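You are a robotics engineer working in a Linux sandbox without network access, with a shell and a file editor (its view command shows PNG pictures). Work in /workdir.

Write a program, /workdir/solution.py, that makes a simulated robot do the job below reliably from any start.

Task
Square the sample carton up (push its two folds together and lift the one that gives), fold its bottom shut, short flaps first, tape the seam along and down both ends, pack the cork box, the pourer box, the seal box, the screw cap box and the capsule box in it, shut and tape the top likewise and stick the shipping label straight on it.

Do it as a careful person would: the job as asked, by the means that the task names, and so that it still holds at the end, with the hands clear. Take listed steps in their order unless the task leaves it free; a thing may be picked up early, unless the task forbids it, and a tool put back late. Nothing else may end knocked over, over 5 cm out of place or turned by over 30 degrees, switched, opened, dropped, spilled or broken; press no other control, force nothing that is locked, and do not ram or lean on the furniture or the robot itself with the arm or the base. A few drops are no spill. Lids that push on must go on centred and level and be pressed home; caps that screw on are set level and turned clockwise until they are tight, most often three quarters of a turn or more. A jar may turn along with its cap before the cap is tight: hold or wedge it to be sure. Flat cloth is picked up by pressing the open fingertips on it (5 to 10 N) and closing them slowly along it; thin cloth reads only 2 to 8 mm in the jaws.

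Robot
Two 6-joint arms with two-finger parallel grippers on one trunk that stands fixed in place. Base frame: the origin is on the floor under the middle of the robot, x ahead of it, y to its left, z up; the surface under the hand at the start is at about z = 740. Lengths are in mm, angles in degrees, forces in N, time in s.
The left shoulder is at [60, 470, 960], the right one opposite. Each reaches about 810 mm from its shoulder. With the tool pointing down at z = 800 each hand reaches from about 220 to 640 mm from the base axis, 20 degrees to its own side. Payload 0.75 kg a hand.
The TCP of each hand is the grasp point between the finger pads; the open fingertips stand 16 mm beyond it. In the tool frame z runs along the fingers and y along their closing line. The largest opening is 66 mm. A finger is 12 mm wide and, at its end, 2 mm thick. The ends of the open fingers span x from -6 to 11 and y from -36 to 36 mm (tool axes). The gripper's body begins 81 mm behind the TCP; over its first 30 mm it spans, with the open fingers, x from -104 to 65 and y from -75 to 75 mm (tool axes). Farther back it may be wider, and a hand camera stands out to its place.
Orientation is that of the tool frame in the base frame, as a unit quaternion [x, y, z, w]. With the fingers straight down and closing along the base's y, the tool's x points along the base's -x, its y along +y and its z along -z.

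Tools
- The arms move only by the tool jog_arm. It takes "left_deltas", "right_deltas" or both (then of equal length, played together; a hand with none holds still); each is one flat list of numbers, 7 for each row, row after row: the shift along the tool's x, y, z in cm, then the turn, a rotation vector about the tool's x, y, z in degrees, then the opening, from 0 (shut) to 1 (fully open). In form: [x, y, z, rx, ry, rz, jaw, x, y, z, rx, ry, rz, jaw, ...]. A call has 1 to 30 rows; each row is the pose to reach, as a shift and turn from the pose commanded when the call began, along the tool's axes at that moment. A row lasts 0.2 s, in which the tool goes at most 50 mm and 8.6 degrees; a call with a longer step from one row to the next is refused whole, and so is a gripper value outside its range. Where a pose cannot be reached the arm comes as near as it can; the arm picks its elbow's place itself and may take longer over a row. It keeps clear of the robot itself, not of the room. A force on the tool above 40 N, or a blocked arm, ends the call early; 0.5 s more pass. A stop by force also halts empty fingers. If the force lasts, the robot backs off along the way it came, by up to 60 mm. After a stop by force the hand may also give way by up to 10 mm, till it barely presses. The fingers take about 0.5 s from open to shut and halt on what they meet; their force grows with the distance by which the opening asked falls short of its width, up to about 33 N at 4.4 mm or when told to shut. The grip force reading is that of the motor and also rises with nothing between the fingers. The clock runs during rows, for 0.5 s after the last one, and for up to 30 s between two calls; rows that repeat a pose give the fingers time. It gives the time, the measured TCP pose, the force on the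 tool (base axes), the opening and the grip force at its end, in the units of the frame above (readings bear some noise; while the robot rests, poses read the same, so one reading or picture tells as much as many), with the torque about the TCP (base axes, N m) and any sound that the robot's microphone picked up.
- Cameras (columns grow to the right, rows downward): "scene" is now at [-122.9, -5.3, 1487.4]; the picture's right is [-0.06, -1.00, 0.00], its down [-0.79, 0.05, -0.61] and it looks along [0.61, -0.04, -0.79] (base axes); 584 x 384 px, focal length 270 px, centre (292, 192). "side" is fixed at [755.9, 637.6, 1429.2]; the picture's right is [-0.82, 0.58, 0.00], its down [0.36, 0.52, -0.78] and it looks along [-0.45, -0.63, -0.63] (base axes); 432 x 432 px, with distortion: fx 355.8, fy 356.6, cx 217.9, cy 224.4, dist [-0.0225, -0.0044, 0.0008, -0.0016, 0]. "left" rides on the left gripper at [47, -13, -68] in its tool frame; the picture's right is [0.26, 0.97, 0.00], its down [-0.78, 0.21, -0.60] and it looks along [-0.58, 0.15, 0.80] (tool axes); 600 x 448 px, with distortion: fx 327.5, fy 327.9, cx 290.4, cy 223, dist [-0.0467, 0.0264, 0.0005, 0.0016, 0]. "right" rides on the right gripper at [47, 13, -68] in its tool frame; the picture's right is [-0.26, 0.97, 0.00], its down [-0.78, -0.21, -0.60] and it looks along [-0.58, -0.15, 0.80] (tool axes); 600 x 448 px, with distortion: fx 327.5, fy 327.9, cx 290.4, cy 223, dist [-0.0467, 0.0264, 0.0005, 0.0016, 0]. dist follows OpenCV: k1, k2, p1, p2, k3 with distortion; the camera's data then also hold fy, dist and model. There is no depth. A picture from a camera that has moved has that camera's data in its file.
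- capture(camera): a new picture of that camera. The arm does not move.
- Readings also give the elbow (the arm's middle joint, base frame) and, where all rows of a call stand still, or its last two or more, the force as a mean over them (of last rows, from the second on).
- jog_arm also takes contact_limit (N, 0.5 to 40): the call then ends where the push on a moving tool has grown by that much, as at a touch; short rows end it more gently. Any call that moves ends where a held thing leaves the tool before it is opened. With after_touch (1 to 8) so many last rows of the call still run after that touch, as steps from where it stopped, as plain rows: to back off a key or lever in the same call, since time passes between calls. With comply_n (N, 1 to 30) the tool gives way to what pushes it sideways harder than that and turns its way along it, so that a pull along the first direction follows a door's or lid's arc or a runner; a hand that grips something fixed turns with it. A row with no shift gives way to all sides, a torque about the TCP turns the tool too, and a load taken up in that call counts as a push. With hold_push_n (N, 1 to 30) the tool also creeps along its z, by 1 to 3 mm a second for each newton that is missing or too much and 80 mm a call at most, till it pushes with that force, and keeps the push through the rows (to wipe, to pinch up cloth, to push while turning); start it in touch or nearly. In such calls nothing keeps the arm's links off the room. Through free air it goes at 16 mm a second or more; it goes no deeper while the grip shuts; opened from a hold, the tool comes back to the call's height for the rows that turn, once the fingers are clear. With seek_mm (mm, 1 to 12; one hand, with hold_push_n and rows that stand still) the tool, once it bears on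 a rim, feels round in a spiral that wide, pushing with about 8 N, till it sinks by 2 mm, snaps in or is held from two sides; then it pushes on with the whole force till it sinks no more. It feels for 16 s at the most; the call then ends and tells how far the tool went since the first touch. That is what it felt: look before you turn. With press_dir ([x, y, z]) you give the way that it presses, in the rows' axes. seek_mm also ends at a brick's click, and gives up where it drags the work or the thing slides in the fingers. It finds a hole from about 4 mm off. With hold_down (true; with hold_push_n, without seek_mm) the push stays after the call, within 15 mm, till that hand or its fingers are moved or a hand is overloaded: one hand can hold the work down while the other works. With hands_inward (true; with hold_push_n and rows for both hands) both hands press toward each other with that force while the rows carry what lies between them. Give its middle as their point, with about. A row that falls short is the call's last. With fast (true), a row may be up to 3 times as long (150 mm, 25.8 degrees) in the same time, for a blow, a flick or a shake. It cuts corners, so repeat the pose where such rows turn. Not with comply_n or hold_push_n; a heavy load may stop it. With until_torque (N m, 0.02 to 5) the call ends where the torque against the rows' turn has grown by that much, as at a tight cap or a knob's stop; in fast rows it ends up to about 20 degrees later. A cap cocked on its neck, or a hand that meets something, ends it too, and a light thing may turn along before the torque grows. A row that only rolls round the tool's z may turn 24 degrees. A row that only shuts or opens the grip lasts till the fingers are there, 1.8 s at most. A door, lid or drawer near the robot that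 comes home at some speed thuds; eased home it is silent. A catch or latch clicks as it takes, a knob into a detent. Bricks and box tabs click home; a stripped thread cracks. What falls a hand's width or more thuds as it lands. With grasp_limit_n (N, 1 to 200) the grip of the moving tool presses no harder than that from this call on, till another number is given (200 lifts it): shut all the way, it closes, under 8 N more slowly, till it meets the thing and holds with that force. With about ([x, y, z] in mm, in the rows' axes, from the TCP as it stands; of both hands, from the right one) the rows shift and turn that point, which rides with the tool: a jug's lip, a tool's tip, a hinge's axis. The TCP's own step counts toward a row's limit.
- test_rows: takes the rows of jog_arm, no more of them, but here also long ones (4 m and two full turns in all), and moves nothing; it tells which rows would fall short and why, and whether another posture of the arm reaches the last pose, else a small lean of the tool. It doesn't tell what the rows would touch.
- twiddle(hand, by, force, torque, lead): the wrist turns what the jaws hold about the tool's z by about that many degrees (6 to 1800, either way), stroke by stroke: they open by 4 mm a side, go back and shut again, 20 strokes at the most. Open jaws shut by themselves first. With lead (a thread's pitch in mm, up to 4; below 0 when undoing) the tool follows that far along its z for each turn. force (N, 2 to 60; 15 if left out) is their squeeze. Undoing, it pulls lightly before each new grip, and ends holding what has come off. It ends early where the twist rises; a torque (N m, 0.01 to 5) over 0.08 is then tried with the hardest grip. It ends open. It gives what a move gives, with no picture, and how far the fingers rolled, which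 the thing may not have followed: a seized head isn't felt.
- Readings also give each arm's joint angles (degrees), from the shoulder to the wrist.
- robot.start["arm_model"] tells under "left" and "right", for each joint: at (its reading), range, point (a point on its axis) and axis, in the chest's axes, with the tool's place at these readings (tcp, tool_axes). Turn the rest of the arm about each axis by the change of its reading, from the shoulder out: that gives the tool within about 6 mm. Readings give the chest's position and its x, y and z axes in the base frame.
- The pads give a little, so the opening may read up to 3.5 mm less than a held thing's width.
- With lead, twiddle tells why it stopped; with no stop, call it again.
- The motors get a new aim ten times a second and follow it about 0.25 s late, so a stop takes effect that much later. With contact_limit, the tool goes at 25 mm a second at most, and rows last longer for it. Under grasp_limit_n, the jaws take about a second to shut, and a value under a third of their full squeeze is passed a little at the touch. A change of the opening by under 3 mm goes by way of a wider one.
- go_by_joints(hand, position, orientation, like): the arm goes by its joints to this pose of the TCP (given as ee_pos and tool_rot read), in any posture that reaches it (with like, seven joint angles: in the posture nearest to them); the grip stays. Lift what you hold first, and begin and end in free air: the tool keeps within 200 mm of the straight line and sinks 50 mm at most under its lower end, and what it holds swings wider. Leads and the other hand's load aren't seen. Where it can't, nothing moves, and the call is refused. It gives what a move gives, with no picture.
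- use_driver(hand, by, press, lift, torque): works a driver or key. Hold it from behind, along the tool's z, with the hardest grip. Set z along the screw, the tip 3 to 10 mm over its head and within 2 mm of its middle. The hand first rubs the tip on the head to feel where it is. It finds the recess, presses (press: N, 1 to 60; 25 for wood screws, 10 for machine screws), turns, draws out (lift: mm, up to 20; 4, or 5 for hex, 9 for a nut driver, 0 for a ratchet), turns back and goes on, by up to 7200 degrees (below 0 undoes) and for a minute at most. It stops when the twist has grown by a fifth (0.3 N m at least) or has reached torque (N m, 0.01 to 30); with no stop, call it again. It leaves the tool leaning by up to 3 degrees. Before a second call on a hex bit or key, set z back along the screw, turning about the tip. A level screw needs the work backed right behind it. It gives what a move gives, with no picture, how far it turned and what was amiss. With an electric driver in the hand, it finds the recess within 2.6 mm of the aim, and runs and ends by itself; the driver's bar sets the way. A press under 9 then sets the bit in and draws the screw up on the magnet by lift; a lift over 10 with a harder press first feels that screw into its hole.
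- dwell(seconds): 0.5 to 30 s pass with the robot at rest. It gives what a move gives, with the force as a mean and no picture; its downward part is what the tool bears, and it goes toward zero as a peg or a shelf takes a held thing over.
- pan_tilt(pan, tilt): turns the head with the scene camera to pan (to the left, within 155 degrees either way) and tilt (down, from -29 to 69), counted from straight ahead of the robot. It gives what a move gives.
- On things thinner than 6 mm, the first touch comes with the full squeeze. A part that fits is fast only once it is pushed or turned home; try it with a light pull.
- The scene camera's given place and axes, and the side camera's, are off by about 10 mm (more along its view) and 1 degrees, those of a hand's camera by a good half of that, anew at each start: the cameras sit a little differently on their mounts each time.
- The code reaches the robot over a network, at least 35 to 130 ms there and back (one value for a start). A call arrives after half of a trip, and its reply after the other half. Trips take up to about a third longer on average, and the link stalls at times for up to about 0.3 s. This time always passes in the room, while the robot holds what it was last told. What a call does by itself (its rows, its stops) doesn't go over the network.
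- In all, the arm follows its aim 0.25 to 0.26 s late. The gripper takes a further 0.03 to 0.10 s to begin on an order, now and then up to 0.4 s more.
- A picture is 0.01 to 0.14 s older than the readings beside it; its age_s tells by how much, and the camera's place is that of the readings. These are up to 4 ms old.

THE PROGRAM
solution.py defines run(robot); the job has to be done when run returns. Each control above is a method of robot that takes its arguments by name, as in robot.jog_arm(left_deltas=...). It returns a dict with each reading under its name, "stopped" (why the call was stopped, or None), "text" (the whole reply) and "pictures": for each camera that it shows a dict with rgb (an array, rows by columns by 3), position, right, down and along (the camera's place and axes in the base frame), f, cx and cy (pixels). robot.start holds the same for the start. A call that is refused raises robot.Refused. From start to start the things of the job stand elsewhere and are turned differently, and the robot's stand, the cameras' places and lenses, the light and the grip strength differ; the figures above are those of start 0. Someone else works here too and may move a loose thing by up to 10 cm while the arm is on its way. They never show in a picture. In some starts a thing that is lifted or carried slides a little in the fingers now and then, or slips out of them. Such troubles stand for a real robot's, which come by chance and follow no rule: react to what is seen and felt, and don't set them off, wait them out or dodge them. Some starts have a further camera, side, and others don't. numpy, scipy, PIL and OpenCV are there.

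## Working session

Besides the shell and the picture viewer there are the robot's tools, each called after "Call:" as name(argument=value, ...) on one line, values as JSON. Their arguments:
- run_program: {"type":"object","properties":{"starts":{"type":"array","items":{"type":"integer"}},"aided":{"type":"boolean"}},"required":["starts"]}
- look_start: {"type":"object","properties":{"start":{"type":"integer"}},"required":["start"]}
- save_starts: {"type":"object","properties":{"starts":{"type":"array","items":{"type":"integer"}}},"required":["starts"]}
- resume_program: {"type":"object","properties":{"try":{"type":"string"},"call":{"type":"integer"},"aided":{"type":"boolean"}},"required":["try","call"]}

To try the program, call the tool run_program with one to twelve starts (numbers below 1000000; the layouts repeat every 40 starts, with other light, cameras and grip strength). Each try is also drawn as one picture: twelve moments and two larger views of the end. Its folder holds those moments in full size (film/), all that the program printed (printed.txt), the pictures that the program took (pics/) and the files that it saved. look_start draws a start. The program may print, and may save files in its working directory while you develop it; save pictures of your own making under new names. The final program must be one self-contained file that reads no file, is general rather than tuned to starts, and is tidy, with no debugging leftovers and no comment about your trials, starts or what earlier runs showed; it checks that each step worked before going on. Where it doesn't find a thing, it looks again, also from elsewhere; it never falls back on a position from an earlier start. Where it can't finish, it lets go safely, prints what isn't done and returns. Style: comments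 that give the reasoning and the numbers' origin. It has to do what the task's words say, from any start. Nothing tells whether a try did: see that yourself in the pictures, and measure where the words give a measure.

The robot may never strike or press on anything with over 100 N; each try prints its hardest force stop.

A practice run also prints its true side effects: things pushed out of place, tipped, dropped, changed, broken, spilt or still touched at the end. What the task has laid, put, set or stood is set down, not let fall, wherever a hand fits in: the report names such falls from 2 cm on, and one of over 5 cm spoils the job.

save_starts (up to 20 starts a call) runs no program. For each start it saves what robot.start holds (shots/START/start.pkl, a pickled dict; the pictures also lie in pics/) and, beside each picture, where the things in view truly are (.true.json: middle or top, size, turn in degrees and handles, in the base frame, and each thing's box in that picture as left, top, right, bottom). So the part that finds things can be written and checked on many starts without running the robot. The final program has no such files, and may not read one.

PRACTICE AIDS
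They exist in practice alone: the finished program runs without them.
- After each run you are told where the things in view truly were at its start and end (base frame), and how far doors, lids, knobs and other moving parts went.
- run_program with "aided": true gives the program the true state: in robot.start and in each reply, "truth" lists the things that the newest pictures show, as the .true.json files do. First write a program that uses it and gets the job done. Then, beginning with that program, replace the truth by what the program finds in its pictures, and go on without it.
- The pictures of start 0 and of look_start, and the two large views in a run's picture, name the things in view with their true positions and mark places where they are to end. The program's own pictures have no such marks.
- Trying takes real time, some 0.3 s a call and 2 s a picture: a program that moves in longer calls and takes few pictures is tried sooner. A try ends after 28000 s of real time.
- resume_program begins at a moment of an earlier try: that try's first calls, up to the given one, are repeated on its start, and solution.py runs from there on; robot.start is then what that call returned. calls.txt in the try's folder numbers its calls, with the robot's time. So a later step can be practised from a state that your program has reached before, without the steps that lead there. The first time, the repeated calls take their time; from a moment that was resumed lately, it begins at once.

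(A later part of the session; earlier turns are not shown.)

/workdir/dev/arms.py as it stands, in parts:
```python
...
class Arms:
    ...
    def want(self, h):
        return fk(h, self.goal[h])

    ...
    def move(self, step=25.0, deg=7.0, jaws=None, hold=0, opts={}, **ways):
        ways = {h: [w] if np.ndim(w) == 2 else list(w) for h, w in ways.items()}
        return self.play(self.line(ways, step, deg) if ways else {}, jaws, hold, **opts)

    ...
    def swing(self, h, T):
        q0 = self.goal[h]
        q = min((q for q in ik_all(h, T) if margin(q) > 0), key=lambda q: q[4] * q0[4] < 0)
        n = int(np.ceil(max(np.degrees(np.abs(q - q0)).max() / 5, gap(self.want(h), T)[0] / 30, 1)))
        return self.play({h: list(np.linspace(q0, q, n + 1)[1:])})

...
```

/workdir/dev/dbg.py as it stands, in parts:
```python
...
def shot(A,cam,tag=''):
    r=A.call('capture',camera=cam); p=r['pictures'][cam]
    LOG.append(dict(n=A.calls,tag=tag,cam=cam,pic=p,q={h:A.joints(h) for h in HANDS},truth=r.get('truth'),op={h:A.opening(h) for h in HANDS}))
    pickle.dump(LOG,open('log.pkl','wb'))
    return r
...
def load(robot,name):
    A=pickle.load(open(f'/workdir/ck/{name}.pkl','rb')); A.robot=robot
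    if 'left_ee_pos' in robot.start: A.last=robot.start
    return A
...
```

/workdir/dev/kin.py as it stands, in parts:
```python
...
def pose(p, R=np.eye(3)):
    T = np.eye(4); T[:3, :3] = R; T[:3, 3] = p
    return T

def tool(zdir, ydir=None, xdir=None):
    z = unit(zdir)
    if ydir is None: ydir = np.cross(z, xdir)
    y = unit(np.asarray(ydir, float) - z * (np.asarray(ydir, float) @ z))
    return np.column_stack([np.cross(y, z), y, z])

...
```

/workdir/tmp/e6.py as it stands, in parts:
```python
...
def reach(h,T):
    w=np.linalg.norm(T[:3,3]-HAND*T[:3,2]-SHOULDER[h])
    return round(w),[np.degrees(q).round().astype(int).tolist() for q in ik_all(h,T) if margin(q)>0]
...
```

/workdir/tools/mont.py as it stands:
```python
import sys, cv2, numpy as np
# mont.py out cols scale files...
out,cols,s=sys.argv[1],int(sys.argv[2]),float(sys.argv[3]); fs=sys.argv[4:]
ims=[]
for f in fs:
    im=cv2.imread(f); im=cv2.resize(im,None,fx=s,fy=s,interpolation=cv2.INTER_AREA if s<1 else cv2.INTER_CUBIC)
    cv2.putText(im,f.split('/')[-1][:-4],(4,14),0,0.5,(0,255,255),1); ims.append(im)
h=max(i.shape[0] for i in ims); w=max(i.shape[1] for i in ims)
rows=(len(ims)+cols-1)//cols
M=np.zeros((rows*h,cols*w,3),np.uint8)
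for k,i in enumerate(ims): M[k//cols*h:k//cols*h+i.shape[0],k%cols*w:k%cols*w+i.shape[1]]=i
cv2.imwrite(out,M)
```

```bash
cd /workdir && cat dev/kin.py dev/arms.py dev/body.py
```

```text
import numpy as np
from scipy.spatial.transform import Rotation as Rot

UP = np.array([0.0, 0.0, 1.0])
SHOULDER = {"left": np.array([60.0, 470.0, 960.0]), "right": np.array([60.0, -470.0, 960.0])}
UPPER, FORE, HAND = 305.85, 300.0, 199.7
BEND = np.radians(11.23)
LOW = np.radians([-175, -104, 2, -175, -105, -175])
HIGH = np.radians([175, 70, 178, 175, 126, 175])
MIRROR = {"left": np.array([-1, 1, 1, -1, 1, -1]), "right": np.ones(6)}

def unit(v):
    v = np.asarray(v, float)
    return v / np.linalg.norm(v)

def turn(axis, deg):
    return Rot.from_rotvec(unit(axis) * np.radians(deg)).as_matrix()

def rx(a):
    c, s = np.cos(a), np.sin(a); return np.array([[1, 0, 0], [0, c, -s], [0, s, c]])
def ry(a):
    c, s = np.cos(a), np.sin(a); return np.array([[c, 0, s], [0, 1, 0], [-s, 0, c]])
def rz(a):
    c, s = np.cos(a), np.sin(a); return np.array([[c, -s, 0], [s, c, 0], [0, 0, 1]])

def pose(p, R=np.eye(3)):
    T = np.eye(4); T[:3, :3] = R; T[:3, 3] = p
    return T

def tool(zdir, ydir=None, xdir=None):
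    z = unit(zdir)
    if ydir is None: ydir = np.cross(z, xdir)
    y = unit(np.asarray(ydir, float) - z * (np.asarray(ydir, float) @ z))
    return np.column_stack([np.cross(y, z), y, z])

LINK_TO_TOOL = np.array([[0, 0, 1.0], [0, 1.0, 0], [-1.0, 0, 0]])

def fk(hand, q, full=False):
    R1 = rz(q[0]); R2 = R1 @ ry(q[1])
    s = SHOULDER[hand]
    e = s + R2 @ np.array([np.sin(BEND), 0, np.cos(BEND)]) * UPPER
    R3 = R2 @ ry(q[2] - np.pi / 2)
    w = e + R3[:, 0] * FORE
    R4 = R3 @ rx(q[3]); R5 = R4 @ ry(q[4]); R6 = R5 @ rx(q[5])
    T = pose(w + R6[:, 0] * HAND, R6 @ LINK_TO_TOOL)
    if not full: return T
    return T, np.array([s, s, e, w, w, w]), np.array([UP, R1[:, 1], R2[:, 1], R3[:, 0], R4[:, 1], R5[:, 0]])

def jac(hand, q):
    T, P, A = fk(hand, q, True)
    return np.vstack([np.cross(A, T[:3, 3] - P).T, A.T])

def ik_all(hand, T):
    w = T[:3, 3] - HAND * T[:3, 2] - SHOULDER[hand]
    q0 = np.arctan2(w[1], w[0]); r = np.hypot(w[0], w[1]); d = np.hypot(r, w[2])
    if d >= UPPER + FORE: return []
    a = np.arccos(np.clip((UPPER**2 + d * d - FORE**2) / (2 * UPPER * d), -1, 1))
    b = np.arccos(np.clip((UPPER**2 + FORE**2 - d * d) / (2 * UPPER * FORE), -1, 1))
    q1 = np.arctan2(r, w[2]) - a - BEND
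    q2 = np.pi - b + BEND
    M = (rz(q0) @ ry(q1 + q2 - np.pi / 2)).T @ T[:3, :3] @ LINK_TO_TOOL.T
    out = []
    for s in (1, -1):
        q4 = s * np.arccos(np.clip(M[0, 0], -1, 1))
        q3 = np.arctan2(s * M[1, 0], -s * M[2, 0]); q5 = np.arctan2(s * M[0, 1], s * M[0, 2])
        out.append(np.array([q0, q1, q2, q3, q4, q5]))
    return out

def margin(q):
    return np.degrees(min((q - LOW).min(), (HIGH - q).min()))

def ik(hand, T, near=None):
    sols = [q for q in ik_all(hand, T) if margin(q) > 0]
    if not sols: return None
    if near is None: return min(sols, key=lambda q: abs(q[3]))
    return min(sols, key=lambda q: np.abs(q - near).sum())

def q_of(hand, angles):
    return np.radians(np.delete(np.asarray(angles, float), 2)) * MIRROR[hand]

def angles_of(hand, q):
    return np.insert(np.degrees(q * MIRROR[hand]), 2, 0.0).tolist()

def gap(A, B):
    return np.linalg.norm(A[:3, 3] - B[:3, 3]), np.degrees(Rot.from_matrix(A[:3, :3].T @ B[:3, :3]).magnitude())

def blend(A, B, f):
    v = Rot.from_matrix(A[:3, :3].T @ B[:3, :3]).as_rotvec()
    return pose(A[:3, 3] + f * (B[:3, 3] - A[:3, 3]), A[:3, :3] @ Rot.from_rotvec(f * v).as_matrix())
from kin import *

HANDS = ("left", "right")
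STIFF = np.array([90.0, 128.0, 90.0, 20.0, 25.0, 10.0])
RUB = np.radians([0.08, 0.23, 0.22, 0.12, 0.13, 0.12])

class Stuck(Exception):
    pass

def sag(hand, q):
    T, P, A = fk(hand, q, True)
    lever = lambda v, j: np.cross(v, UP) @ A[j]
    up, fore, z = unit(P[2] - P[0]), unit(P[3] - P[2]), T[:3, 2]
    return np.radians([0, 0.81 * lever(up, 1) + 0.72 * lever(fore, 1) + 0.14 * lever(z, 1),
                       0.33 * lever(fore, 2) + 0.15 * lever(z, 2), 0.5 * lever(z, 3), 0.2 * lever(z, 4), 0])

class Arms:
    def __init__(self, robot):
        self.robot, self.last, self.calls = robot, robot.start, 0
        self.offset = {h: np.zeros(6) for h in HANDS}
        self.goal = {h: self.joints(h) for h in HANDS}
        self.sent = {h: fk(h, self.goal[h]) for h in HANDS}
        self.way = {h: np.zeros(6) for h in HANDS}
        self.trim = {h: np.zeros(6) for h in HANDS}
        self.load = {h: None for h in HANDS}
        self.jaw = {h: 1.0 for h in HANDS}

    def call(self, name, **kw):
        self.calls += 1
        reply = getattr(self.robot, name)(**kw)
        if "left_ee_pos" in reply:
            self.last = reply
        return reply

    def read_joints(self, h):
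        q = q_of(h, self.last[h + "_joint angles"])
        err = np.r_[self.last[h + "_ee_pos"] - fk(h, q)[:3, 3], 0, 0, 0]
        J = jac(h, q) * np.array([1, 1, 1, 500, 500, 500])[:, None]
        return q + np.linalg.solve(J.T @ J + 2e4 * np.eye(6), J.T @ err)

    def joints(self, h):
        return self.read_joints(h) + self.offset[h]

    def tcp(self, h):
        return fk(h, self.joints(h))

    def want(self, h):
        return fk(h, self.goal[h])

    def opening(self, h):
        return self.last[h + "_opening"]

    def command(self, h, q, way):
        bend = sag(h, q)
        if self.load[h] is not None:
            weight, at = self.load[h]
            force = np.array([0, 0, weight])
            bend = bend + jac(h, q).T @ np.r_[force, np.cross(fk(h, q)[:3, :3] @ at, force)] * 1e-3 / STIFF
        return fk(h, q - self.offset[h] + self.trim[h] + bend + way * (RUB + 0.42 * np.abs(bend)))

    def play(self, paths, jaws=None, hold=0, **opts):
        """paths: hand -> list of true joint vectors, one per row."""
        jaws = jaws or {}
        n = max([len(p) for p in paths.values()] + [1]) + hold
        hands = [h for h in HANDS if h in paths or h in jaws]
        rows = {h: [] for h in hands}
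        prev = {h: (self.goal[h], self.way[h], self.sent[h]) for h in hands}
        for i in range(n):
            new = {}
            for h in hands:
                path = paths.get(h) or [self.goal[h]]
                q = path[min(i, len(path) - 1)]
                way = np.clip(prev[h][1] + (q - prev[h][0]) / np.radians(0.12), -1, 1)
                new[h] = (q, way, self.command(h, q, way))
            parts = max(int(np.ceil(max(d / 48, a / 8.3, 1e-6))) for d, a in (gap(prev[h][2], new[h][2]) for h in hands))
            for h in hands:
                jaw = jaws.get(h, self.jaw[h])
                jaw = jaw if np.isscalar(jaw) else jaw[min(i, len(jaw) - 1)]
                for k in range(1, parts + 1):
                    f = k / parts
                    rows[h].append((prev[h][0] + f * (new[h][0] - prev[h][0]), new[h][1], blend(prev[h][2], new[h][2], f), jaw))
            prev = new
        for a in range(0, len(rows[hands[0]]), 30):
            kw = {}
            for h in hands:
                base, flat = np.linalg.inv(self.sent[h]), []
                for _, _, T, jaw in rows[h][a:a + 30]:
                    D = base @ T
                    flat += [*(D[:3, 3] / 10), *np.degrees(Rot.from_matrix(D[:3, :3]).as_rotvec()), jaw]
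                kw[h + "_deltas"] = [float(x) for x in flat]
            reply = self.call("jog_arm", **kw, **opts)
            for h in hands:
                self.goal[h], self.way[h], self.sent[h], self.jaw[h] = rows[h][a:a + 30][-1]
            self.report(reply)
            if reply["stopped"]:
                for h in hands:
                    self.goal[h] = self.joints(h)
                    self.sent[h] = self.command(h, self.goal[h], np.zeros(6))
                return reply["stopped"]

    def report(self, reply):
        extra = [l for l in reply["text"].split("\n") if not l.startswith(("t:", "left_", "left joints", "right_", "right joints", "chest", "head", "stops so", "stopped in"))]
        if extra or reply["stopped"]:
            print("call", self.calls, reply["stopped"], extra)

    def line(self, ways, step=25.0, deg=7.0):
        """ways: hand -> list of poses (equal lengths)."""
        paths = {h: [] for h in ways}
        prev = {h: self.want(h) for h in ways}
        q = {h: self.goal[h] for h in ways}
        for i in range(len(next(iter(ways.values())))):
            n = max(int(np.ceil(max(d / step, a / deg, 1e-3))) for d, a in (gap(prev[h], ways[h][i]) for h in ways))
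            for h in ways:
                for k in range(1, n + 1):
                    T = blend(prev[h], ways[h][i], k / n)
                    nxt = ik(h, T, q[h])
                    if nxt is None or np.abs(nxt - q[h]).max() > 0.7:
                        raise Stuck(f"the {h} hand cannot reach {T[:3, 3].round()} {np.degrees(q[h]).round()}")
                    q[h] = nxt
                    paths[h].append(nxt)
                prev[h] = ways[h][i]
        return paths

    def move(self, step=25.0, deg=7.0, jaws=None, hold=0, opts={}, **ways):
        ways = {h: [w] if np.ndim(w) == 2 else list(w) for h, w in ways.items()}
        return self.play(self.line(ways, step, deg) if ways else {}, jaws, hold, **opts)

    def grip(self, hold=3, opts={}, **jaws):
        return self.play({}, jaws, hold, **opts)

    def jump(self, h, T, near=None):
        q = ik(h, T, near)
        if q is None:
            raise Stuck(f"the {h} hand cannot reach {T[:3, 3].round()}")
        way = np.sign(q - self.goal[h])
        C = self.command(h, q, way)
        self.call("go_by_joints", hand=h, position=C[:3, 3].tolist(), like=angles_of(h, q - self.offset[h]),
                  orientation=Rot.from_matrix(C[:3, :3]).as_quat().tolist())
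        self.goal[h], self.way[h], self.sent[h] = q, way, C

    def swing(self, h, T):
        q0 = self.goal[h]
        q = min((q for q in ik_all(h, T) if margin(q) > 0), key=lambda q: q[4] * q0[4] < 0)
        n = int(np.ceil(max(np.degrees(np.abs(q - q0)).max() / 5, gap(self.want(h), T)[0] / 30, 1)))
        return self.play({h: list(np.linspace(q0, q, n + 1)[1:])})

    def settle(self, *hands, tol=1.0):
        for _ in range(3):
            off = [h for h in hands if gap(self.tcp(h), self.want(h))[0] > tol]
            if not off:
                return
            for h in off:
                self.trim[h] = self.trim[h] + 0.8 * (self.goal[h] - self.joints(h))
            self.play({h: [self.goal[h]] for h in off}, hold=1)
from kin import *

TABLE = 740.0

def lattice(*ranges, step=12.0):
    axes = [np.linspace(a, b, max(2, int(np.ceil(abs(b - a) / step)) + 1)) for a, b in ranges]
    P = np.stack(np.meshgrid(*axes, indexing="ij"), -1).reshape(-1, 3)
    return P[np.any((P == P.min(0)) | (P == P.max(0)), 1)]

def finger_points():
    P = []
    for z in (16, 10, 3, -5, -15, -25, -35, -45, -57, -68):
        f = min((16 - z) / 61, 1)
        for x in np.linspace(-4 - 21 * f, 9 + 16 * f, 3 if f < 0.4 else 5):
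            P += [[x, 0, z], [x, 2 + 25 * f, z]]
    return np.array(P)

FINGER = finger_points()
PALM = np.vstack([lattice((-22, 22), (-76, 76), (-92, -68)), lattice((45, 65), (-22, 22), (-92, -64)),
                  lattice((-112, -65), (-25, 25), (-135, -92)), lattice((-65, 45), (-15, 15), (-125, -95), step=18),
                  lattice((-32, 32), (-36, 36), (-230, -92), step=22)])

def hand_points(T, opening, tips=True):
    F = FINGER if tips else FINGER[FINGER[:, 2] < 0]
    F = F + [0, opening / 2, 0]
    return np.vstack([F, F * [1, -1, 1], PALM]) @ T[:3, :3].T + T[:3, 3]

def arm_points(hand, q):
    _, P, _ = fk(hand, q, True)
    return np.vstack([np.linspace(P[2], P[3], 14), np.linspace(P[0], P[2], 10)])

def box_distance(P, T, size):
    d = np.abs((P - T[:3, 3]) @ T[:3, :3]) - np.asarray(size) / 2
    return np.linalg.norm(np.maximum(d, 0), axis=1) + np.minimum(d.max(1), 0)

def clearance(P, boxes):
    return min([box_distance(P, T, size).min() for T, size in boxes] + [1e3])

def tube_plates(T, wall, flaps={}):
    """Plates of the carton. T: middle of the front wall's inner face; x along it to the right, y toward the top, z inward."""
    t = np.radians(wall)
    side = 170 * np.array([np.cos(t), 0, np.sin(t)])
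    A, B = np.array([-120.0, 0, 0]), np.array([120.0, 0, 0])
    out = {}
    for name, a, b in (("front", A, B), ("right", B, B + side), ("back", B + side, A + side), ("left", A + side, A)):
        x = unit(b - a)
        R = np.column_stack([x, [0, 1, 0], np.cross(x, [0, 1, 0])])
        width = np.linalg.norm(b - a)
        half, flap = (50.5, 85.0) if width > 200 else (47.0, 85.0)
        W = T @ pose((a + b) / 2, R)
        out[name] = (W @ pose([0, 0, -1.6]), [width, 2 * half, 3.2])
        for end, s in (("top", 1), ("bottom", -1)):
            H = W @ pose([0, s * half, 0], rx(s * np.radians(flaps.get(name + " " + end, 0))))
            out[name + " " + end] = (H @ pose([0, s * flap / 2, -1.6]), [width - 6, flap, 3.2])
    return out
```

```bash
cd /workdir && cat dev/dbg.py dev/cam0.py; for f in e1 e2 e4 e5 e6; do echo "## $f"; cat tmp/$f.py; done; cat solution.py; cat tools/pick.sh tools/tail.sh tools/crop.sh tools/vw.py
```

```text
"""development helpers: logging, checkpoints"""
import pickle, glob, os, time
from arms import *
from body import *
np.set_printoptions(precision=1,suppress=True,linewidth=220)
CAL={8:{'right':([2.34,.14,-.35,-6.02,-.03,-.72],[1.65,3.24,.13,-.08,-.03,-.7]),'left':([.84,-.35,.45,-3.26,-1.66,.11],[.02,6.62,-6.75,-.18,-.38,.11])}}
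LOG=[]
def hard_cal(A,n):
    for h in HANDS: A.offset[h]=np.radians(CAL[n][h][0]); A.goal[h]=A.joints(h)
def shot(A,cam,tag=''):
    r=A.call('capture',camera=cam); p=r['pictures'][cam]
    LOG.append(dict(n=A.calls,tag=tag,cam=cam,pic=p,q={h:A.joints(h) for h in HANDS},truth=r.get('truth'),op={h:A.opening(h) for h in HANDS}))
    pickle.dump(LOG,open('log.pkl','wb'))
    return r
def show(A,tag,hands=HANDS):
    print(A.calls,tag,*[f"{h[0]} {A.tcp(h)[:3,3]} err {A.tcp(h)[:3,3]-A.want(h)[:3,3]} {gap(A.tcp(h),A.want(h))[1]:.1f}d F {np.array(A.last[h+'_force'])} op {A.opening(h)};" for h in hands])
def truth(r,short=True):
    out=[]
    for t in r.get('truth') or []:
        n=t['name']
        if n=='sample carton': out.insert(0,f"C {t['centre']} yaw {t['yaw']} tilt {t['tilt']}")
        elif 'now' in t: out.append(''.join(w[0] for w in n.split()[2:])+f"={t['now']:.0f}")
        elif not short and 'centre' in t: out.append(f"{n} {t['centre']} {t['yaw']} {t.get('tilt')}")
    return ' '.join(out)
def look(A,tag,cams=('side',),short=True):
    for c in cams: r=shot(A,c,tag); print(A.calls,tag,c,truth(r,short))
def save(obj,name,A=None):
    A=A or obj; robot,last=A.robot,A.last; A.robot=None
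    os.makedirs('/workdir/ck',exist_ok=True); run=os.path.basename(os.getcwd())
    pickle.dump(obj,open(f'/workdir/ck/{run}_{name}.pkl','wb')); A.robot=robot
    print('CHECKPOINT',run,name,'call',A.calls,'t',last['t'])
def load(robot,name):
    A=pickle.load(open(f'/workdir/ck/{name}.pkl','rb')); A.robot=robot
    if 'left_ee_pos' in robot.start: A.last=robot.start
    return A
def brief(A,tag,cam='scene',hands=HANDS):
    r=shot(A,cam,tag)
    print(A.calls,tag,*[f"{h[0]}e{(A.tcp(h)[:3,3]-A.want(h)[:3,3]).round().astype(int)}F{np.array(A.last[h+'_force']).round().astype(int)}".replace('  ',' ') for h in hands],truth(r))
def carton(r):
    for t in r['truth']:
        if t['name']=='sample carton': return t
def angle(r,names=('left wall','right wall')):
    for t in r['truth']:
        if t['name'] in ['sample carton '+n for n in names]: return t['now']

def tip(p,R,y=0,x=0): return pose(np.array(p)-16*R[:,2]-y*R[:,1]-x*R[:,0],R)
def clear(tag,T,op,plates,h=None):
    P=hand_points(T,op,False); d={k:box_distance(P,*b).min() for k,b in plates.items()}; k=min(d,key=d.get)
    q=ik(h,T) if h else None
    print(tag,k,round(d[k],1),'table',round(P[:,2].min()-740), None if q is None else (np.degrees(q).round(),round(margin(q))))
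def parts(truth): return {t['name'][14:] or 'front wall':t for t in truth if t['name'].startswith('sample carton')}
def plates_of(truth):
    p=parts(truth); y=None
    th=[p[k]['now'] for k in ('left wall','right wall') if k in p]+[180-p[k]['now'] for k in ('back wall',) if k in p]; th=th[0]
    fl={k[:-5]:t['now'] for k,t in p.items() if k.endswith('flap')}
    M=tube_plates(np.eye(4),th,fl); a=[];b=[]
    for k,t in p.items():
        if k[:-5] in M and 'centre' in t: a.append(M[k[:-5]][0][:3,3]); b.append(t['centre'])
    a=np.array(a); b=np.array(b,float); R=Rot.align_vectors(b-b.mean(0),a-a.mean(0))[0].as_matrix()
    F=pose(b.mean(0)-R@a.mean(0),R)
    return F,th,tube_plates(F,th,fl),np.abs(a@R.T+F[:3,3]-b).max()
def touching(d,lim=4):
    F,th,pl,err=plates_of(d['truth']); o=[]
    for h in HANDS:
        T=fk(h,d['q'][h]); P=hand_points(T,d['op'][h])
        for k,b in pl.items():
            dd=box_distance(P,*b); i=dd.argmin()
            if dd[i]<lim: o.append(f"{h[0]}:{k} {dd[i]:.0f} @{((P[i]-T[:3,3])@T[:3,:3]).round().astype(int)}")
    return f"(fit {err:.1f}) "+'; '.join(o)
def push(A,h):
    """force on the tool from the joints' deflection (first three joints + wrist), N"""
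    q=A.joints(h); tau=STIFF*(q-A.goal[h])*1e3; J=jac(h,q); P=J[:3]+np.cross(J[3:].T,16*fk(h,q)[:3,2]).T
    w=np.array([1,1,1,.5,.5,.1])
    return np.linalg.lstsq(P.T*w[:,None],tau*w,rcond=None)[0]
def state(A,tag,cam='scene',hands=HANDS,lim=1.5):
    r=shot(A,cam,tag); p=parts(r['truth']); F,th,pl,e=plates_of(r['truth']); c=(pl['left'][0][:3,3]+pl['right'][0][:3,3])/2
    fl=' '.join(''.join(w[0] for w in k.split()[:2])+f"={t['now']:.0f}" for k,t in sorted(p.items()) if k.endswith('flap') and abs(t['now'])>1.5)
    print(A.calls,tag,*[f"{h[0]}F{push(A,h).round().astype(int)}".replace('  ',' ') for h in hands],f"c{c.round().astype(int)} yaw {np.degrees(np.arctan2(F[1,0],F[0,0])):.0f} th {th:.1f}",fl,touching(LOG[-1],lim)[10:] if lim else '')
    return r
def check(A,r,paths,jaws={},lim=0):
    """print the least clearance of planned paths to the carton"""
    F,th,pl,e=plates_of(r['truth'])
    for h,qs in paths.items():
        best=min((box_distance(hand_points(fk(h,q),66*jaws.get(h,A.jaw[h])),*b).min(),k,i) for i,q in enumerate(qs) for k,b in pl.items())
        if best[0]<lim: raise Stuck(f'{h} hits {best} of {len(qs)}')
def safe(A,r,jaws={},step=25,lim=0,**ways):
    ways={h:[w] if np.ndim(w)==2 else list(w) for h,w in ways.items()}
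    check(A,r,A.line(ways,8,3),jaws,lim); return A.move(step=step,jaws=jaws,**ways)
import cv2
from kin import *
class Cam:
    def __init__(s,p,T=None):
        s.rgb=p['rgb']; s.K=np.array([[p['f'],0,p['cx']],[0,p.get('fy',p['f']),p['cy']],[0,0,1.]]); s.d=np.array(p.get('dist',[0]*5),float)
        R=Rot.from_matrix(np.column_stack([p['right'],p['down'],p['along']])).as_matrix()
        s.T=pose(p['position'],R) if T is None else T
    def proj(s,P,T=None):
        T=s.T if T is None else T
        c=(np.asarray(P,float)-T[:3,3])@T[:3,:3]; z=np.maximum(c[...,2],1e-3); x=c[...,0]/z; y=c[...,1]/z; r=np.minimum(x*x+y*y,2.5)
        k1,k2,p1,p2,k3=s.d; g=1+r*(k1+r*(k2+r*k3))
        return np.stack([s.K[0,0]*(x*g+2*p1*x*y+p2*(r+2*x*x))+s.K[0,2],s.K[1,1]*(y*g+p1*(r+2*y*y)+2*p2*x*y)+s.K[1,2]],-1)
    def rays(s,px,T=None):
        T=s.T if T is None else T
        n=cv2.undistortPoints(np.asarray(px,float).reshape(-1,1,2),s.K,s.d).reshape(-1,2)
        return np.column_stack([n,np.ones(len(n))])@T[:3,:3].T
    def onz(s,px,z,T=None):
        T=s.T if T is None else T
        r=s.rays(px,T); return T[:3,3]+r*((z-T[2,3])/r[:,2])[:,None]
    def draw(s,segs,im=None,col=(0,255,0),T=None):
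        im=s.rgb[:,:,::-1].copy() if im is None else im
        for a,b in segs:
            p=s.proj(np.linspace(a,b,12),T); cv2.polylines(im,[(np.clip(p,-5000,5000)*8).astype(np.int32)],False,col,1,cv2.LINE_AA,3)
        return im
def mont(ims,cols,s=1,out='/workdir/tmp/a.png'):
    ims=[cv2.resize(i,None,fx=s,fy=s,interpolation=cv2.INTER_AREA if s<1 else cv2.INTER_CUBIC) for i in ims]
    h=max(i.shape[0] for i in ims); w=max(i.shape[1] for i in ims); rows=(len(ims)+cols-1)//cols
    M=np.zeros((rows*h,cols*w,3),np.uint8)
    for k,i in enumerate(ims): M[k//cols*h:k//cols*h+i.shape[0],k%cols*w:k%cols*w+i.shape[1]]=i
    cv2.imwrite(out,M)
## e1
import sys; sys.path.insert(0,'/workdir/dev')
from dbg import *
O=np.array([466,-150,740.]); yaw=-94; Rc=rz(np.radians(yaw))
W=lambda u,v,z: O+Rc@[u,v,z]
def hold(th,ov,g=25,back=0):
    t=np.radians(th); e=np.array([np.cos(t),0,np.sin(t)]); n=np.array([np.sin(t),0,-np.cos(t)]); out={}
    for h,s in (('left',1),('right',-1)):
        gg=np.radians(g if h=='left' else 10)
        R=Rc@tool([s*np.cos(gg),np.sin(gg),0],xdir=[0,1,0])
        p=np.array([-120*s,0,4])+(92 if s>0 else 156)*e-s*4*n+[s*(ov-back),0,34*s]
        out[h]=tip(W(*p),R,x=-4)
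    return out
def flip(Ts,deg,lift,shift=(0,0,0)):
    c=W(0,0,89); M=pose(c+[0,0,lift]+shift,turn(Rc[:,0],-deg))@pose(-c)
    return {h:M@T for h,T in Ts.items()}
if __name__=='__main__':
    for Ts in (hold(58,0,back=40),hold(58,0),hold(90,8),flip(hold(90,8),0,85),flip(hold(90,8),45,85,(-30,10,0)),flip(hold(90,8),90,47,(-70,20,0))):
        print([np.degrees(q).round() for h in HANDS for q in ik_all(h,Ts[h]) if margin(q)>0])
## e2
import sys; sys.path.insert(0,'/workdir/dev')
from dbg import *
O=np.array([398,-126,740.]); yaw=-93; Rc=rz(np.radians(yaw))
W=lambda u,v,z: O+Rc@[u,v,z]
def shift(T,d): return pose(T[:3,3]+d,T[:3,:3])
def short(phi,r=55,off=0,tilt=None):
    p=np.radians(phi); out={}; tl=np.radians(np.interp(phi,[0,90,130],[60,45,27]) if tilt is None else tilt)
    for h,s in (('left',1),('right',-1)):
        R=Rc@tool([s*np.sin(tl),0,-np.cos(tl)],xdir=[0,0,-1])
        o=3.2+off
        out[h]=tip(W(s*(-120+r*np.sin(p)-o*np.cos(p)),0,183+r*np.cos(p)+o*np.sin(p)),R,x=-4 if phi<45 else 9)
    return out
def flaps(r):
    return ' '.join(''.join(w[0] for w in t['name'].split()[2:])+f"={t['now']:.1f}" for t in r['truth'] if 'now' in t)
if __name__=='__main__':
    for Ts in (short(0,off=30),short(45),short(90),short(130)):
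        print([np.degrees(q).round() for h in HANDS for q in ik_all(h,Ts[h]) if margin(q)>0])
## e4
import sys; sys.path.insert(0,'/workdir/dev')
from dbg import *
def shift(T,d): return pose(T[:3,3]+d,T[:3,:3])
class Up:
    def __init__(s,c,yaw): s.R=rz(np.radians(yaw)); s.O=np.array([c[0],c[1],740.])
    def W(s,u,v,z): return s.O+s.R@[u,v,z]
    def short(s,h,phi,r=72,off=0,tl=45,x=9):
        p=np.radians(phi); tl=np.radians(tl); k=1 if h=='left' else -1
        R=s.R@tool([k*np.sin(tl),0,-np.cos(tl)],xdir=[-k,0,-1]); o=3.2+off
        return tip(s.W(k*(-122+r*np.sin(p)-o*np.cos(p)),0,183+r*np.cos(p)+o*np.sin(p)),R,x=x)
    def long(s,h,phi,r=70,off=0,u=12):
        p=np.radians(phi); k=1 if h=='left' else -1; o=3.2+off
        R=s.R@tool([k*.7,k*np.interp(phi,[0,90],[.45,.1]),-.7],xdir=[0,0,-1])
        return tip(s.W(-k*u,k*(-86.5+r*np.sin(p)-o*np.cos(p)),186.5+r*np.cos(p)+o*np.sin(p)),R,x=2.5)
def now(r):
    F,th,pl,e=plates_of(r['truth']); c=(pl['left'][0][:3,3]+pl['right'][0][:3,3])/2
    return Up(c,np.degrees(np.arctan2(F[1,0],F[0,0])))
if __name__=='__main__':
    S=Up((405,-121),-94)
    for h in HANDS:
        for T in (S.short(h,130,tl=15),S.short(h,155,tl=0),S.long(h,0,off=20),S.long(h,45),S.long(h,90)):
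            print(h,[np.degrees(q).round() for q in ik_all(h,T) if margin(q)>0])
## e5
from e4 import *
K={'left':1,'right':-1}
def strad(S,h,phi,r,off=0,pitch=30,side=-1,dv=0):
    """inner finger on the short flap, jaws astride the long flap on `side` (-1 near)"""
    p=np.radians(phi); k=K[h]; t=np.radians(pitch); o=3.2+off
    R=S.R@tool([k*np.cos(t),0,-np.sin(t)],xdir=[-k,0,-1])
    return tip(S.W(k*(-122+r*np.sin(p)-o*np.cos(p)),side*88+dv,183+r*np.cos(p)+o*np.sin(p)),R,x=np.interp(phi,[20,50],[-4,9]))
def about(S,T,deg,side=-1):
    c=S.W(0,side*86.5,186.5); return pose(c,turn(S.R[:,0],side*deg))@pose(-c)@T
if __name__=='__main__':
    S=Up((398,-126),-93); Fi=pose(S.W(0,-85,136),S.R@rx(np.radians(-90)))
    def rep(tag,h,T,fl,op):
        pl=tube_plates(Fi,90,fl); P=hand_points(T,op,False); d={k:box_distance(P,*b).min() for k,b in pl.items()}; k=sorted(d,key=d.get)[:3]
        print(tag,h,[(a,round(d[a])) for a in k],[np.degrees(q).round() for q in ik_all(h,T) if margin(q)>0 and abs(q[3])<2.5])
    for h in HANDS:
        for a,r in ((0,72),(45,66),(92,52)): rep(a,h,strad(S,h,a,r),{'left bottom':a,'right bottom':a},66)
        for b in (30,45,60): rep(b,h,about(S,strad(S,h,92,52),b),{'left bottom':93,'right bottom':93,'front bottom':b},3)
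    h='right'
    for b in (0,30,60): rep(b,h,about(S,strad(S,h,85,52,side=1),b,1),{'left bottom':88,'right bottom':88,'back bottom':b},3)
def press(S,phi,r=62,u=-60,pitch=50,off=0):
    """left hand open, near finger on the near long flap"""
    p=np.radians(phi); t=np.radians(pitch); o=3.2+off
    R=S.R@tool([np.cos(t),0,-np.sin(t)],xdir=[-1,0,-1])
    return tip(S.W(u,-86.5+r*np.sin(p)-o*np.cos(p)+33,186.5+r*np.cos(p)+o*np.sin(p)),R,x=9)
## e6
from e5 import *
def lng(S,h,side,phi,r=70,off=0,u=0,d=None):
    """closed tip on the long flap `side` (+1 far); d = tool direction in the carton frame"""
    p=np.radians(phi); o=3.2+off
    R=S.R@tool(d,xdir=[0,0,-1])
    return tip(S.W(u,side*(86.5-r*np.sin(p)+o*np.cos(p)),186.5+r*np.cos(p)+o*np.sin(p)),R,x=2.5)
def both(S,phi,op,u=-70,pitch=50,off=0):
    p=np.radians(phi); t=np.radians(pitch); r=(86.5-op/2+3.2*np.cos(p))/np.sin(p)
    R=S.R@tool([np.cos(t),0,-np.sin(t)],xdir=[-1,0,-1])
    return tip(S.W(u,0,186.5+r*np.cos(p)+3.2*np.sin(p)+off),R,x=9)
def moved(S,S2,T): return pose(S2.O,S2.R)@np.linalg.inv(pose(S.O,S.R))@T
def grasp(beta=57,a=-50,c=0):
    b=np.radians(beta); return pose([a,18,c],tool([np.cos(b),0,np.sin(b)],ydir=[0,-1,0]))
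def lying(p,yaw): return pose(p,rz(np.radians(yaw))@np.diag([1,-1,-1]))
def work(S,u,z,psi,v=0):
    s=np.radians(psi); t=-S.R[:,0]; a=-np.cos(s)*UP+np.sin(s)*t; b=np.cos(s)*t+np.sin(s)*UP
    return pose(S.W(u,v,z)-142*a-50*b,np.column_stack([a,b,np.cross(a,b)]))
def reach(h,T):
    w=np.linalg.norm(T[:3,3]-HAND*T[:3,2]-SHOULDER[h])
    return round(w),[np.degrees(q).round().astype(int).tolist() for q in ik_all(h,T) if margin(q)>0]
if __name__=='__main__':
    S=Up((405,-121),-94); T=strad(S,'left',100,46,pitch=38,side=1)
    print(reach('left',T),reach('left',about(S,T,46,1)))
    for c,y in (((400,-165),-94),((400,-165),-55),((390,-120),-15)): print(reach('left',moved(S,Up(c,y),about(S,T,20,1))))
    for a in (0,90): print('near',reach('right',lng(S,'right',-1,a,u=20,d=[-.7,.45,-.7])))
    S=Up((390,-120),-15)
    for a in (20,90): print('sym',reach('left',lng(S,'left',1,a,u=-10,d=[.25,-.75,-.6])),reach('right',lng(S,'right',-1,a,u=10,d=[.25,.75,-.6])))
    print('both',reach('left',both(S,47,66,pitch=45)),reach('left',both(S,90,40,pitch=45)))
    print('side',reach('left',lng(S,'left',1,90,r=30,u=30,d=[.2,-.7,-.7])))
    g=grasp(); print('gun',reach('right',lying([474,-606,769],10)@g))
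    for u,z,psi in ((160,125,5),(137,200,5),(20,202,0),(-125,202,-40),(-137,125,-55),(-137,125,-30)): print(u,z,psi,reach('right',work(S,u,z,psi)@g),(work(S,u,z,psi)@g)[:3,3])
def gun_truth(A,r):
    for t in r['truth']:
        if 'gun' in t['name']:
            T=A.tcp('right'); G=T@np.linalg.inv(grasp(51))
            return f"gun off(a,b,c) {((np.array(t['centre'])-G[:3,3])@G[:3,:3]).round()} tilt {t['tilt']} op {A.opening('right')} F {push(A,'right').round()}"
    return 'no gun'
def tp(A,tag,cams=('scene',)):
    for c in cams: r=shot(A,c,tag)
    print(A.calls,tag,gun_truth(A,r),(A.tcp('right')[:3,3]-A.want('right')[:3,3]).round(),f"{gap(A.tcp('right'),A.want('right'))[1]:.1f}d",truth(r)[:36],[t for t in r['truth'] if 'tape' in t['name'] and 'gun' not in t['name']] or '')
import sys; sys.path[:0]=['/workdir/dev','/workdir/tmp']
from e6 import *
def run(robot):
    A=load(robot,'032_start8_end'); A.calls=237
    g=pose([-12,-4,0])@grasp(51); S=Up((389,-121),-110)
    for u,z,psi in ((20,196,15),(-20,196,15)): A.move(right=work(S,u,z,psi)@g,step=6)
    A.load['left']=None; W=A.want('left'); A.move(left=[shift(W,-60*W[:3,2]),shift(W,[-60,300,120])]); state(A,'left off',lim=0)
    save(A,'free')
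    for u,z,psi in ((-70,196,10),(-115,196,10),(-150,205,10),(-165,185,10),(-165,170,10),(-165,160,10),(-165,150,10),(-175,160,25),(-190,220,25)):
        s=A.move(right=work(S,u,z,psi)@g,step=6); tp(A,(u,z),('side','scene'))
        if s: break
    state(A,'end',lim=0); save(A,'end')
#!/bin/bash
# pick.sh cam "sed-list" scale x0 y0 x1 y1 [keep]: crops (counted over the newest run's pictures of that camera, start's excluded)
cd /workdir; P=$(ls -d runs/* | tail -1)/pics; [ -z "$8" ] && rm -f tmp/c_*
for f in $(ls $P/*_$1.png | grep -v /000_ | tac | sed -n "$2"); do python3 tools/up.py $f tmp/c_$1_$(basename $f) $3 $4 $5 $6 $7; done; python3 tools/mont.py tmp/a.png ${COLS:-3} 1 tmp/c_*.png
#!/bin/bash
# tail.sh n [cols] [scale]: montage of the newest run's last n pictures
R=$(ls -d /workdir/runs/* | tail -1); python3 /workdir/tools/mont.py /workdir/tmp/a.png ${2:-4} ${3:-0.7} $(ls $R/pics/*.png | tail -$1)
#!/bin/bash
# crop.sh cam n cols scale x0 y0 x1 y1: crops of the newest run's last n pictures of that camera
cd /workdir; R=$(ls -d runs/* | tail -1); rm -f tmp/c_*.png
for f in $(ls $R/pics/*_$1.png | tail -$2); do python3 tools/up.py $f tmp/c_$(basename $f) $4 $5 $6 $7 $8; done; python3 tools/mont.py tmp/a.png $3 1 tmp/c_*.png
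import sys,pickle; sys.path[:0]=['/workdir/dev']
from cam0 import *
from dbg import CAL
def camof(d,n=8):
    c=Cam(d['pic']); h=d['cam']
    if h in('left','right'):
        off,m=CAL[n][h]; M=np.linalg.inv(fk(h,d['q'][h]-np.radians(off)))@c.T
        c.T=fk(h,d['q'][h])@pose(m[:3],Rot.from_rotvec(np.radians(m[3:])).as_matrix())@M
    return c
def rectify(c,O,ex,ey,xr,yr,s=3,grid=20):
    X,Y=np.meshgrid(np.arange(xr[0],xr[1],1/s),np.arange(yr[0],yr[1],1/s)); p=c.proj(O+X[...,None]*ex+Y[...,None]*ey).astype(np.float32)
    im=cv2.remap(np.ascontiguousarray(c.rgb[:,:,::-1]),p[...,0],p[...,1],cv2.INTER_CUBIC); im=(255*(im/255.)**0.7).astype(np.uint8); g=im.copy()
    for x in range(int(np.ceil(xr[0]/grid))*grid,xr[1],grid): cv2.line(g,(int((x-xr[0])*s),0),(int((x-xr[0])*s),5000),(0,255,0),1); cv2.putText(im,str(x),(int((x-xr[0])*s)+1,12),0,0.38,(0,0,255),1)
    for y in range(int(np.ceil(yr[0]/grid))*grid,yr[1],grid): cv2.line(g,(0,int((y-yr[0])*s)),(5000,int((y-yr[0])*s)),(0,255,0),1); cv2.putText(im,str(y),(0,int((y-yr[0])*s)-2),0,0.38,(0,0,255),1)
    return cv2.addWeighted(im,0.75,g,0.25,0)
```

View /workdir/start0/pics/000_scene.png

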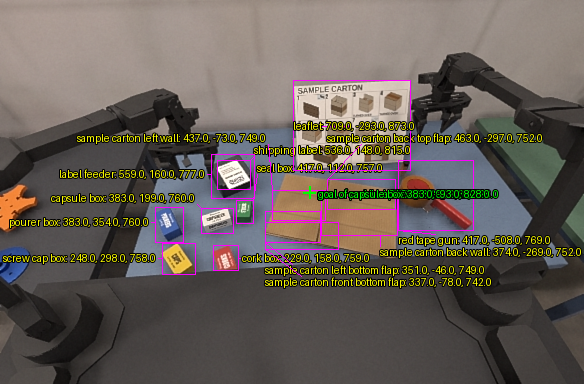

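View /workdir/tmp/a.png

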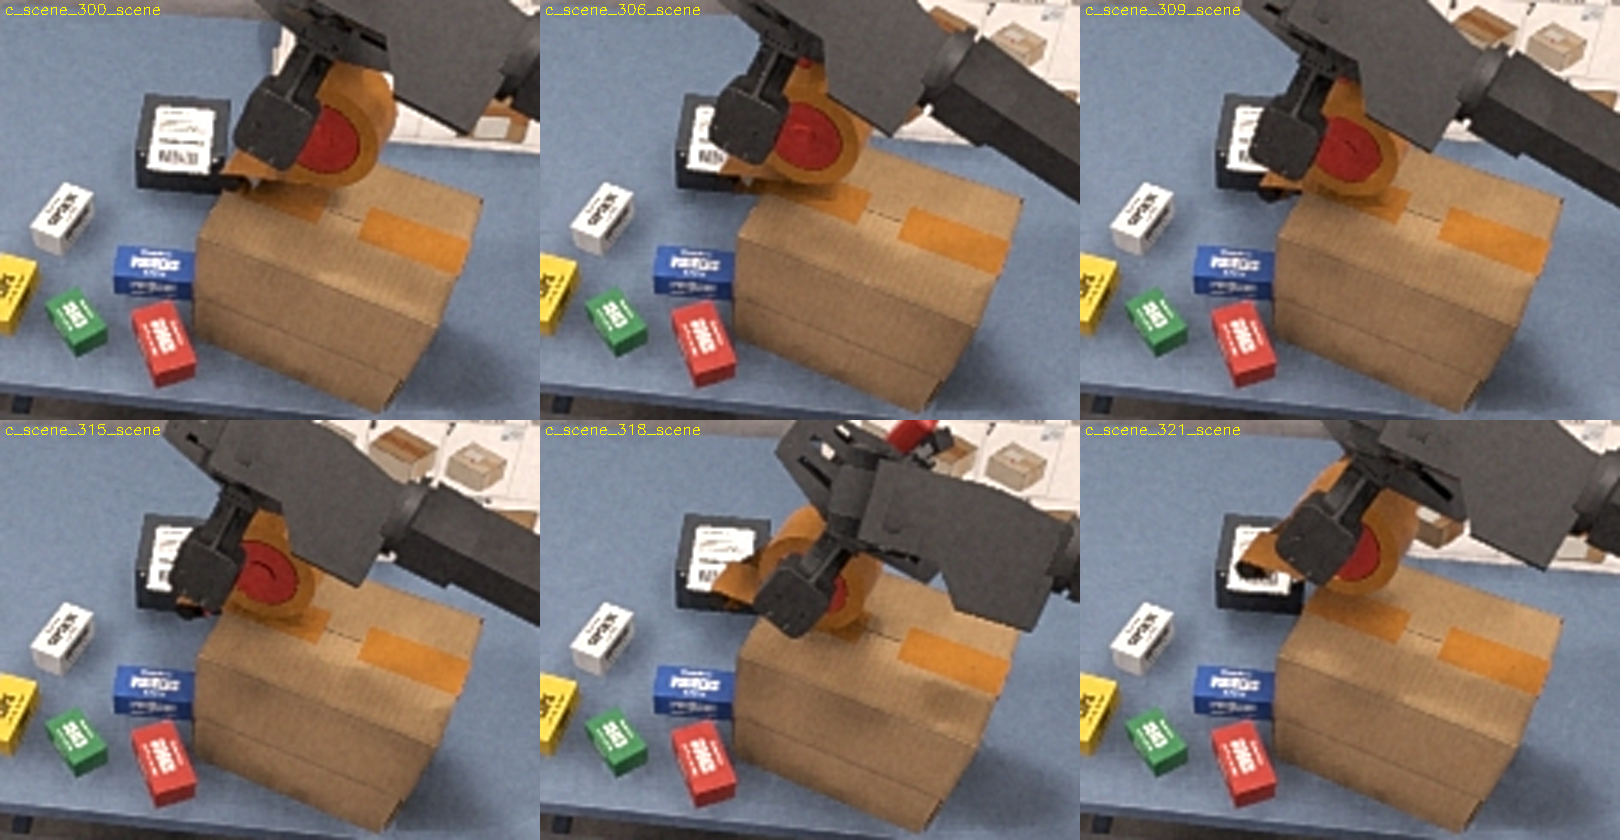

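```bash
cd /workdir && cat > solution.py <<'E'
import sys; sys.path[:0]=['/workdir/dev','/workdir/tmp']
from e6 import *
def run(robot):
    A=load(robot,'033_start8_end'); A.calls=269
    S=Up((389,-121),-110)
    print(A.want('left')[:3,3],A.want('right')[:3,3])
    R=S.R@tool([np.cos(.3),0,-np.sin(.3)],xdir=[0,0,1])
    T=pose(S.W(-260,-20,170),R); print(reach('left',T))
    A.swing('left',T); shot(A,'left')
    R=S.R@tool([np.cos(.4)*.8,.6,-np.sin(.4)],xdir=[0,0,1])
    T=pose(S.W(-220,-90,170),R); print(reach('left',T))
    A.move(left=T); shot(A,'left')
E
```

```text
(no output)
```

Call:
resume_program(try="033_start8", call=269, aided=true)

```text
start 8: the program ran to its end; ended at 288 s after 5 calls; force stops 0; side effects: carton gun is still touched; picture: runs/034_start8/film.png
truly, at the start (base frame, mm): sample carton middle [445.0, -165.0, 742.0], turned -90.0 degrees; cork box middle [326.0, 32.0, 759.0], turned -162.0 degrees; sample carton inside top [400.0, -165.0, 828.0], turned -90.0 degrees; pourer box middle [420.0, 50.0, 760.0], turned -93.0 degrees; seal box middle [342.0, 160.0, 757.0], turned -141.0 degrees; screw cap box middle [372.0, 253.0, 758.0], turned -11.0 degrees; capsule box middle [498.0, 204.0, 760.0], turned -21.0 degrees; shipping label middle [605.0, 60.0, 815.0], turned -90.0 degrees; sample carton left bottom flap middle [355.0, -130.0, 749.0], turned to 0.0 degrees (shut 90.0, open 0.0); sample carton front bottom flap middle [351.0, -165.0, 742.0], turned to 0.0 degrees (shut 90.0, open 0.0); sample carton left wall middle [445.0, -130.0, 749.0], turned to 2.0 degrees (shut 90.0, open 0.0); sample carton left top flap middle [535.0, -130.0, 749.0], turned to 0.0 degrees (shut 90.0, open 0.0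); sample carton back bottom flap middle [351.0, -335.0, 752.0], turned to 0.0 degrees (shut 90.0, open 0.0); sample carton front top flap middle [539.0, -165.0, 742.0], turned to 0.0 degrees (shut 90.0, open 0.0); sample carton back wall middle [445.0, -335.0, 752.0], turned to 178.0 degrees (shut 90.0, open 0.0); sample carton right bottom flap middle [355.0, -370.0, 745.0], turned to -0.0 degrees (shut 90.0, open 0.0)
truly, at the end (base frame, mm): sample carton middle [307.0, -91.0, 876.0], turned -110.0 degrees; cork box middle [322.0, 53.0, 759.0], turned -155.0 degrees; sample carton inside top [389.0, -121.0, 921.0], turned -110.0 degrees; pourer box middle [424.0, 74.0, 760.0], turned -90.0 degrees; seal box middle [342.0, 160.0, 757.0], turned -141.0 degrees; screw cap box middle [372.0, 253.0, 758.0], turned -11.0 degrees; capsule box middle [498.0, 204.0, 760.0], turned -21.0 degrees; shipping label middle [605.0, 60.0, 815.0], turned -90.0 degrees; red tape gun middle [415.0, -40.0, 1065.0], turned 68.0 degrees; sample carton left wall middle [431.0, -7.0, 876.0], turned to 89.9 degrees (shut 90.0, open 0.0); sample carton left bottom flap middle [416.0, -48.0, 923.0], turned to 89.7 degrees (shut 90.0, open 0.0); sample carton left top flap middle [431.0, -7.0, 787.0], turned to 0.1 degrees (shut 90.0, open 0.0); sample carton front bottom flap middle [348.0, -106.0, 927.0], turned to 90.0 degrees (shut 90.0, open 0.0); sample carton back bottom flap middle [430.0, -137.0, 927.0], turned to 89.8 degrees (shut 90.0, open 0.0); sample carton right bottom flap middle [362.0, -195.0, 923.0], turned to 89.7 degrees (shut 90.0, open 0.0); sample carton front top flap middle [308.0, -92.0, 783.0], turned to 0.9 degrees (shut 90.0, open 0.0)
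truly, parts that move: sample carton left bottom flap turns from 90 (shut) to 0 (open) degrees: 0 at the start, 0 to 90 on the way, 89.7 at the end; sample carton front bottom flap turns from 90 (shut) to 0 (open) degrees: 0 at the start, 0 to 90.3 on the way, 90 at the end; sample carton left wall turns from 90 (shut) to 0 (open) degrees: 2 at the start, 2 to 89.9 on the way, 89.9 at the end; sample carton left top flap turns from 90 (shut) to 0 (open) degrees: 0 at the start, 0 to 0.1 on the way, 0.1 at the end; sample carton back bottom flap turns from 90 (shut) to 0 (open) degrees: 0 at the start, 0 to 89.9 on the way, 89.8 at the end; sample carton front top flap turns from 90 (shut) to 0 (open) degrees: 0 at the start, 0 to 0.9 on the way, 0.9 at the end; sample carton back wall turns from 90 (shut) to 0 (open) degrees: 178 at the start, 90.1 to 178 on the way, 90.1 at the end; sample carton right bottom flap turns from 90 (shut) to 0 (open) degrees: -0 at the start, -0 to 90 on the way, 89.7 at the end
[ 356.3  250.4 1066.6] [ 413.3  -54.1 1129.7]
(491, [[-19, 42, 83, -75, 81, -56], [-19, 42, 83, 105, -81, 124]])
(316, [[-35, 16, 128, -126, 42, -30], [-35, 16, 128, 54, -42, 150]])
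```

```bash
cd /workdir && tools/tail.sh 2 2 1.3
```

```text
(no output)
```

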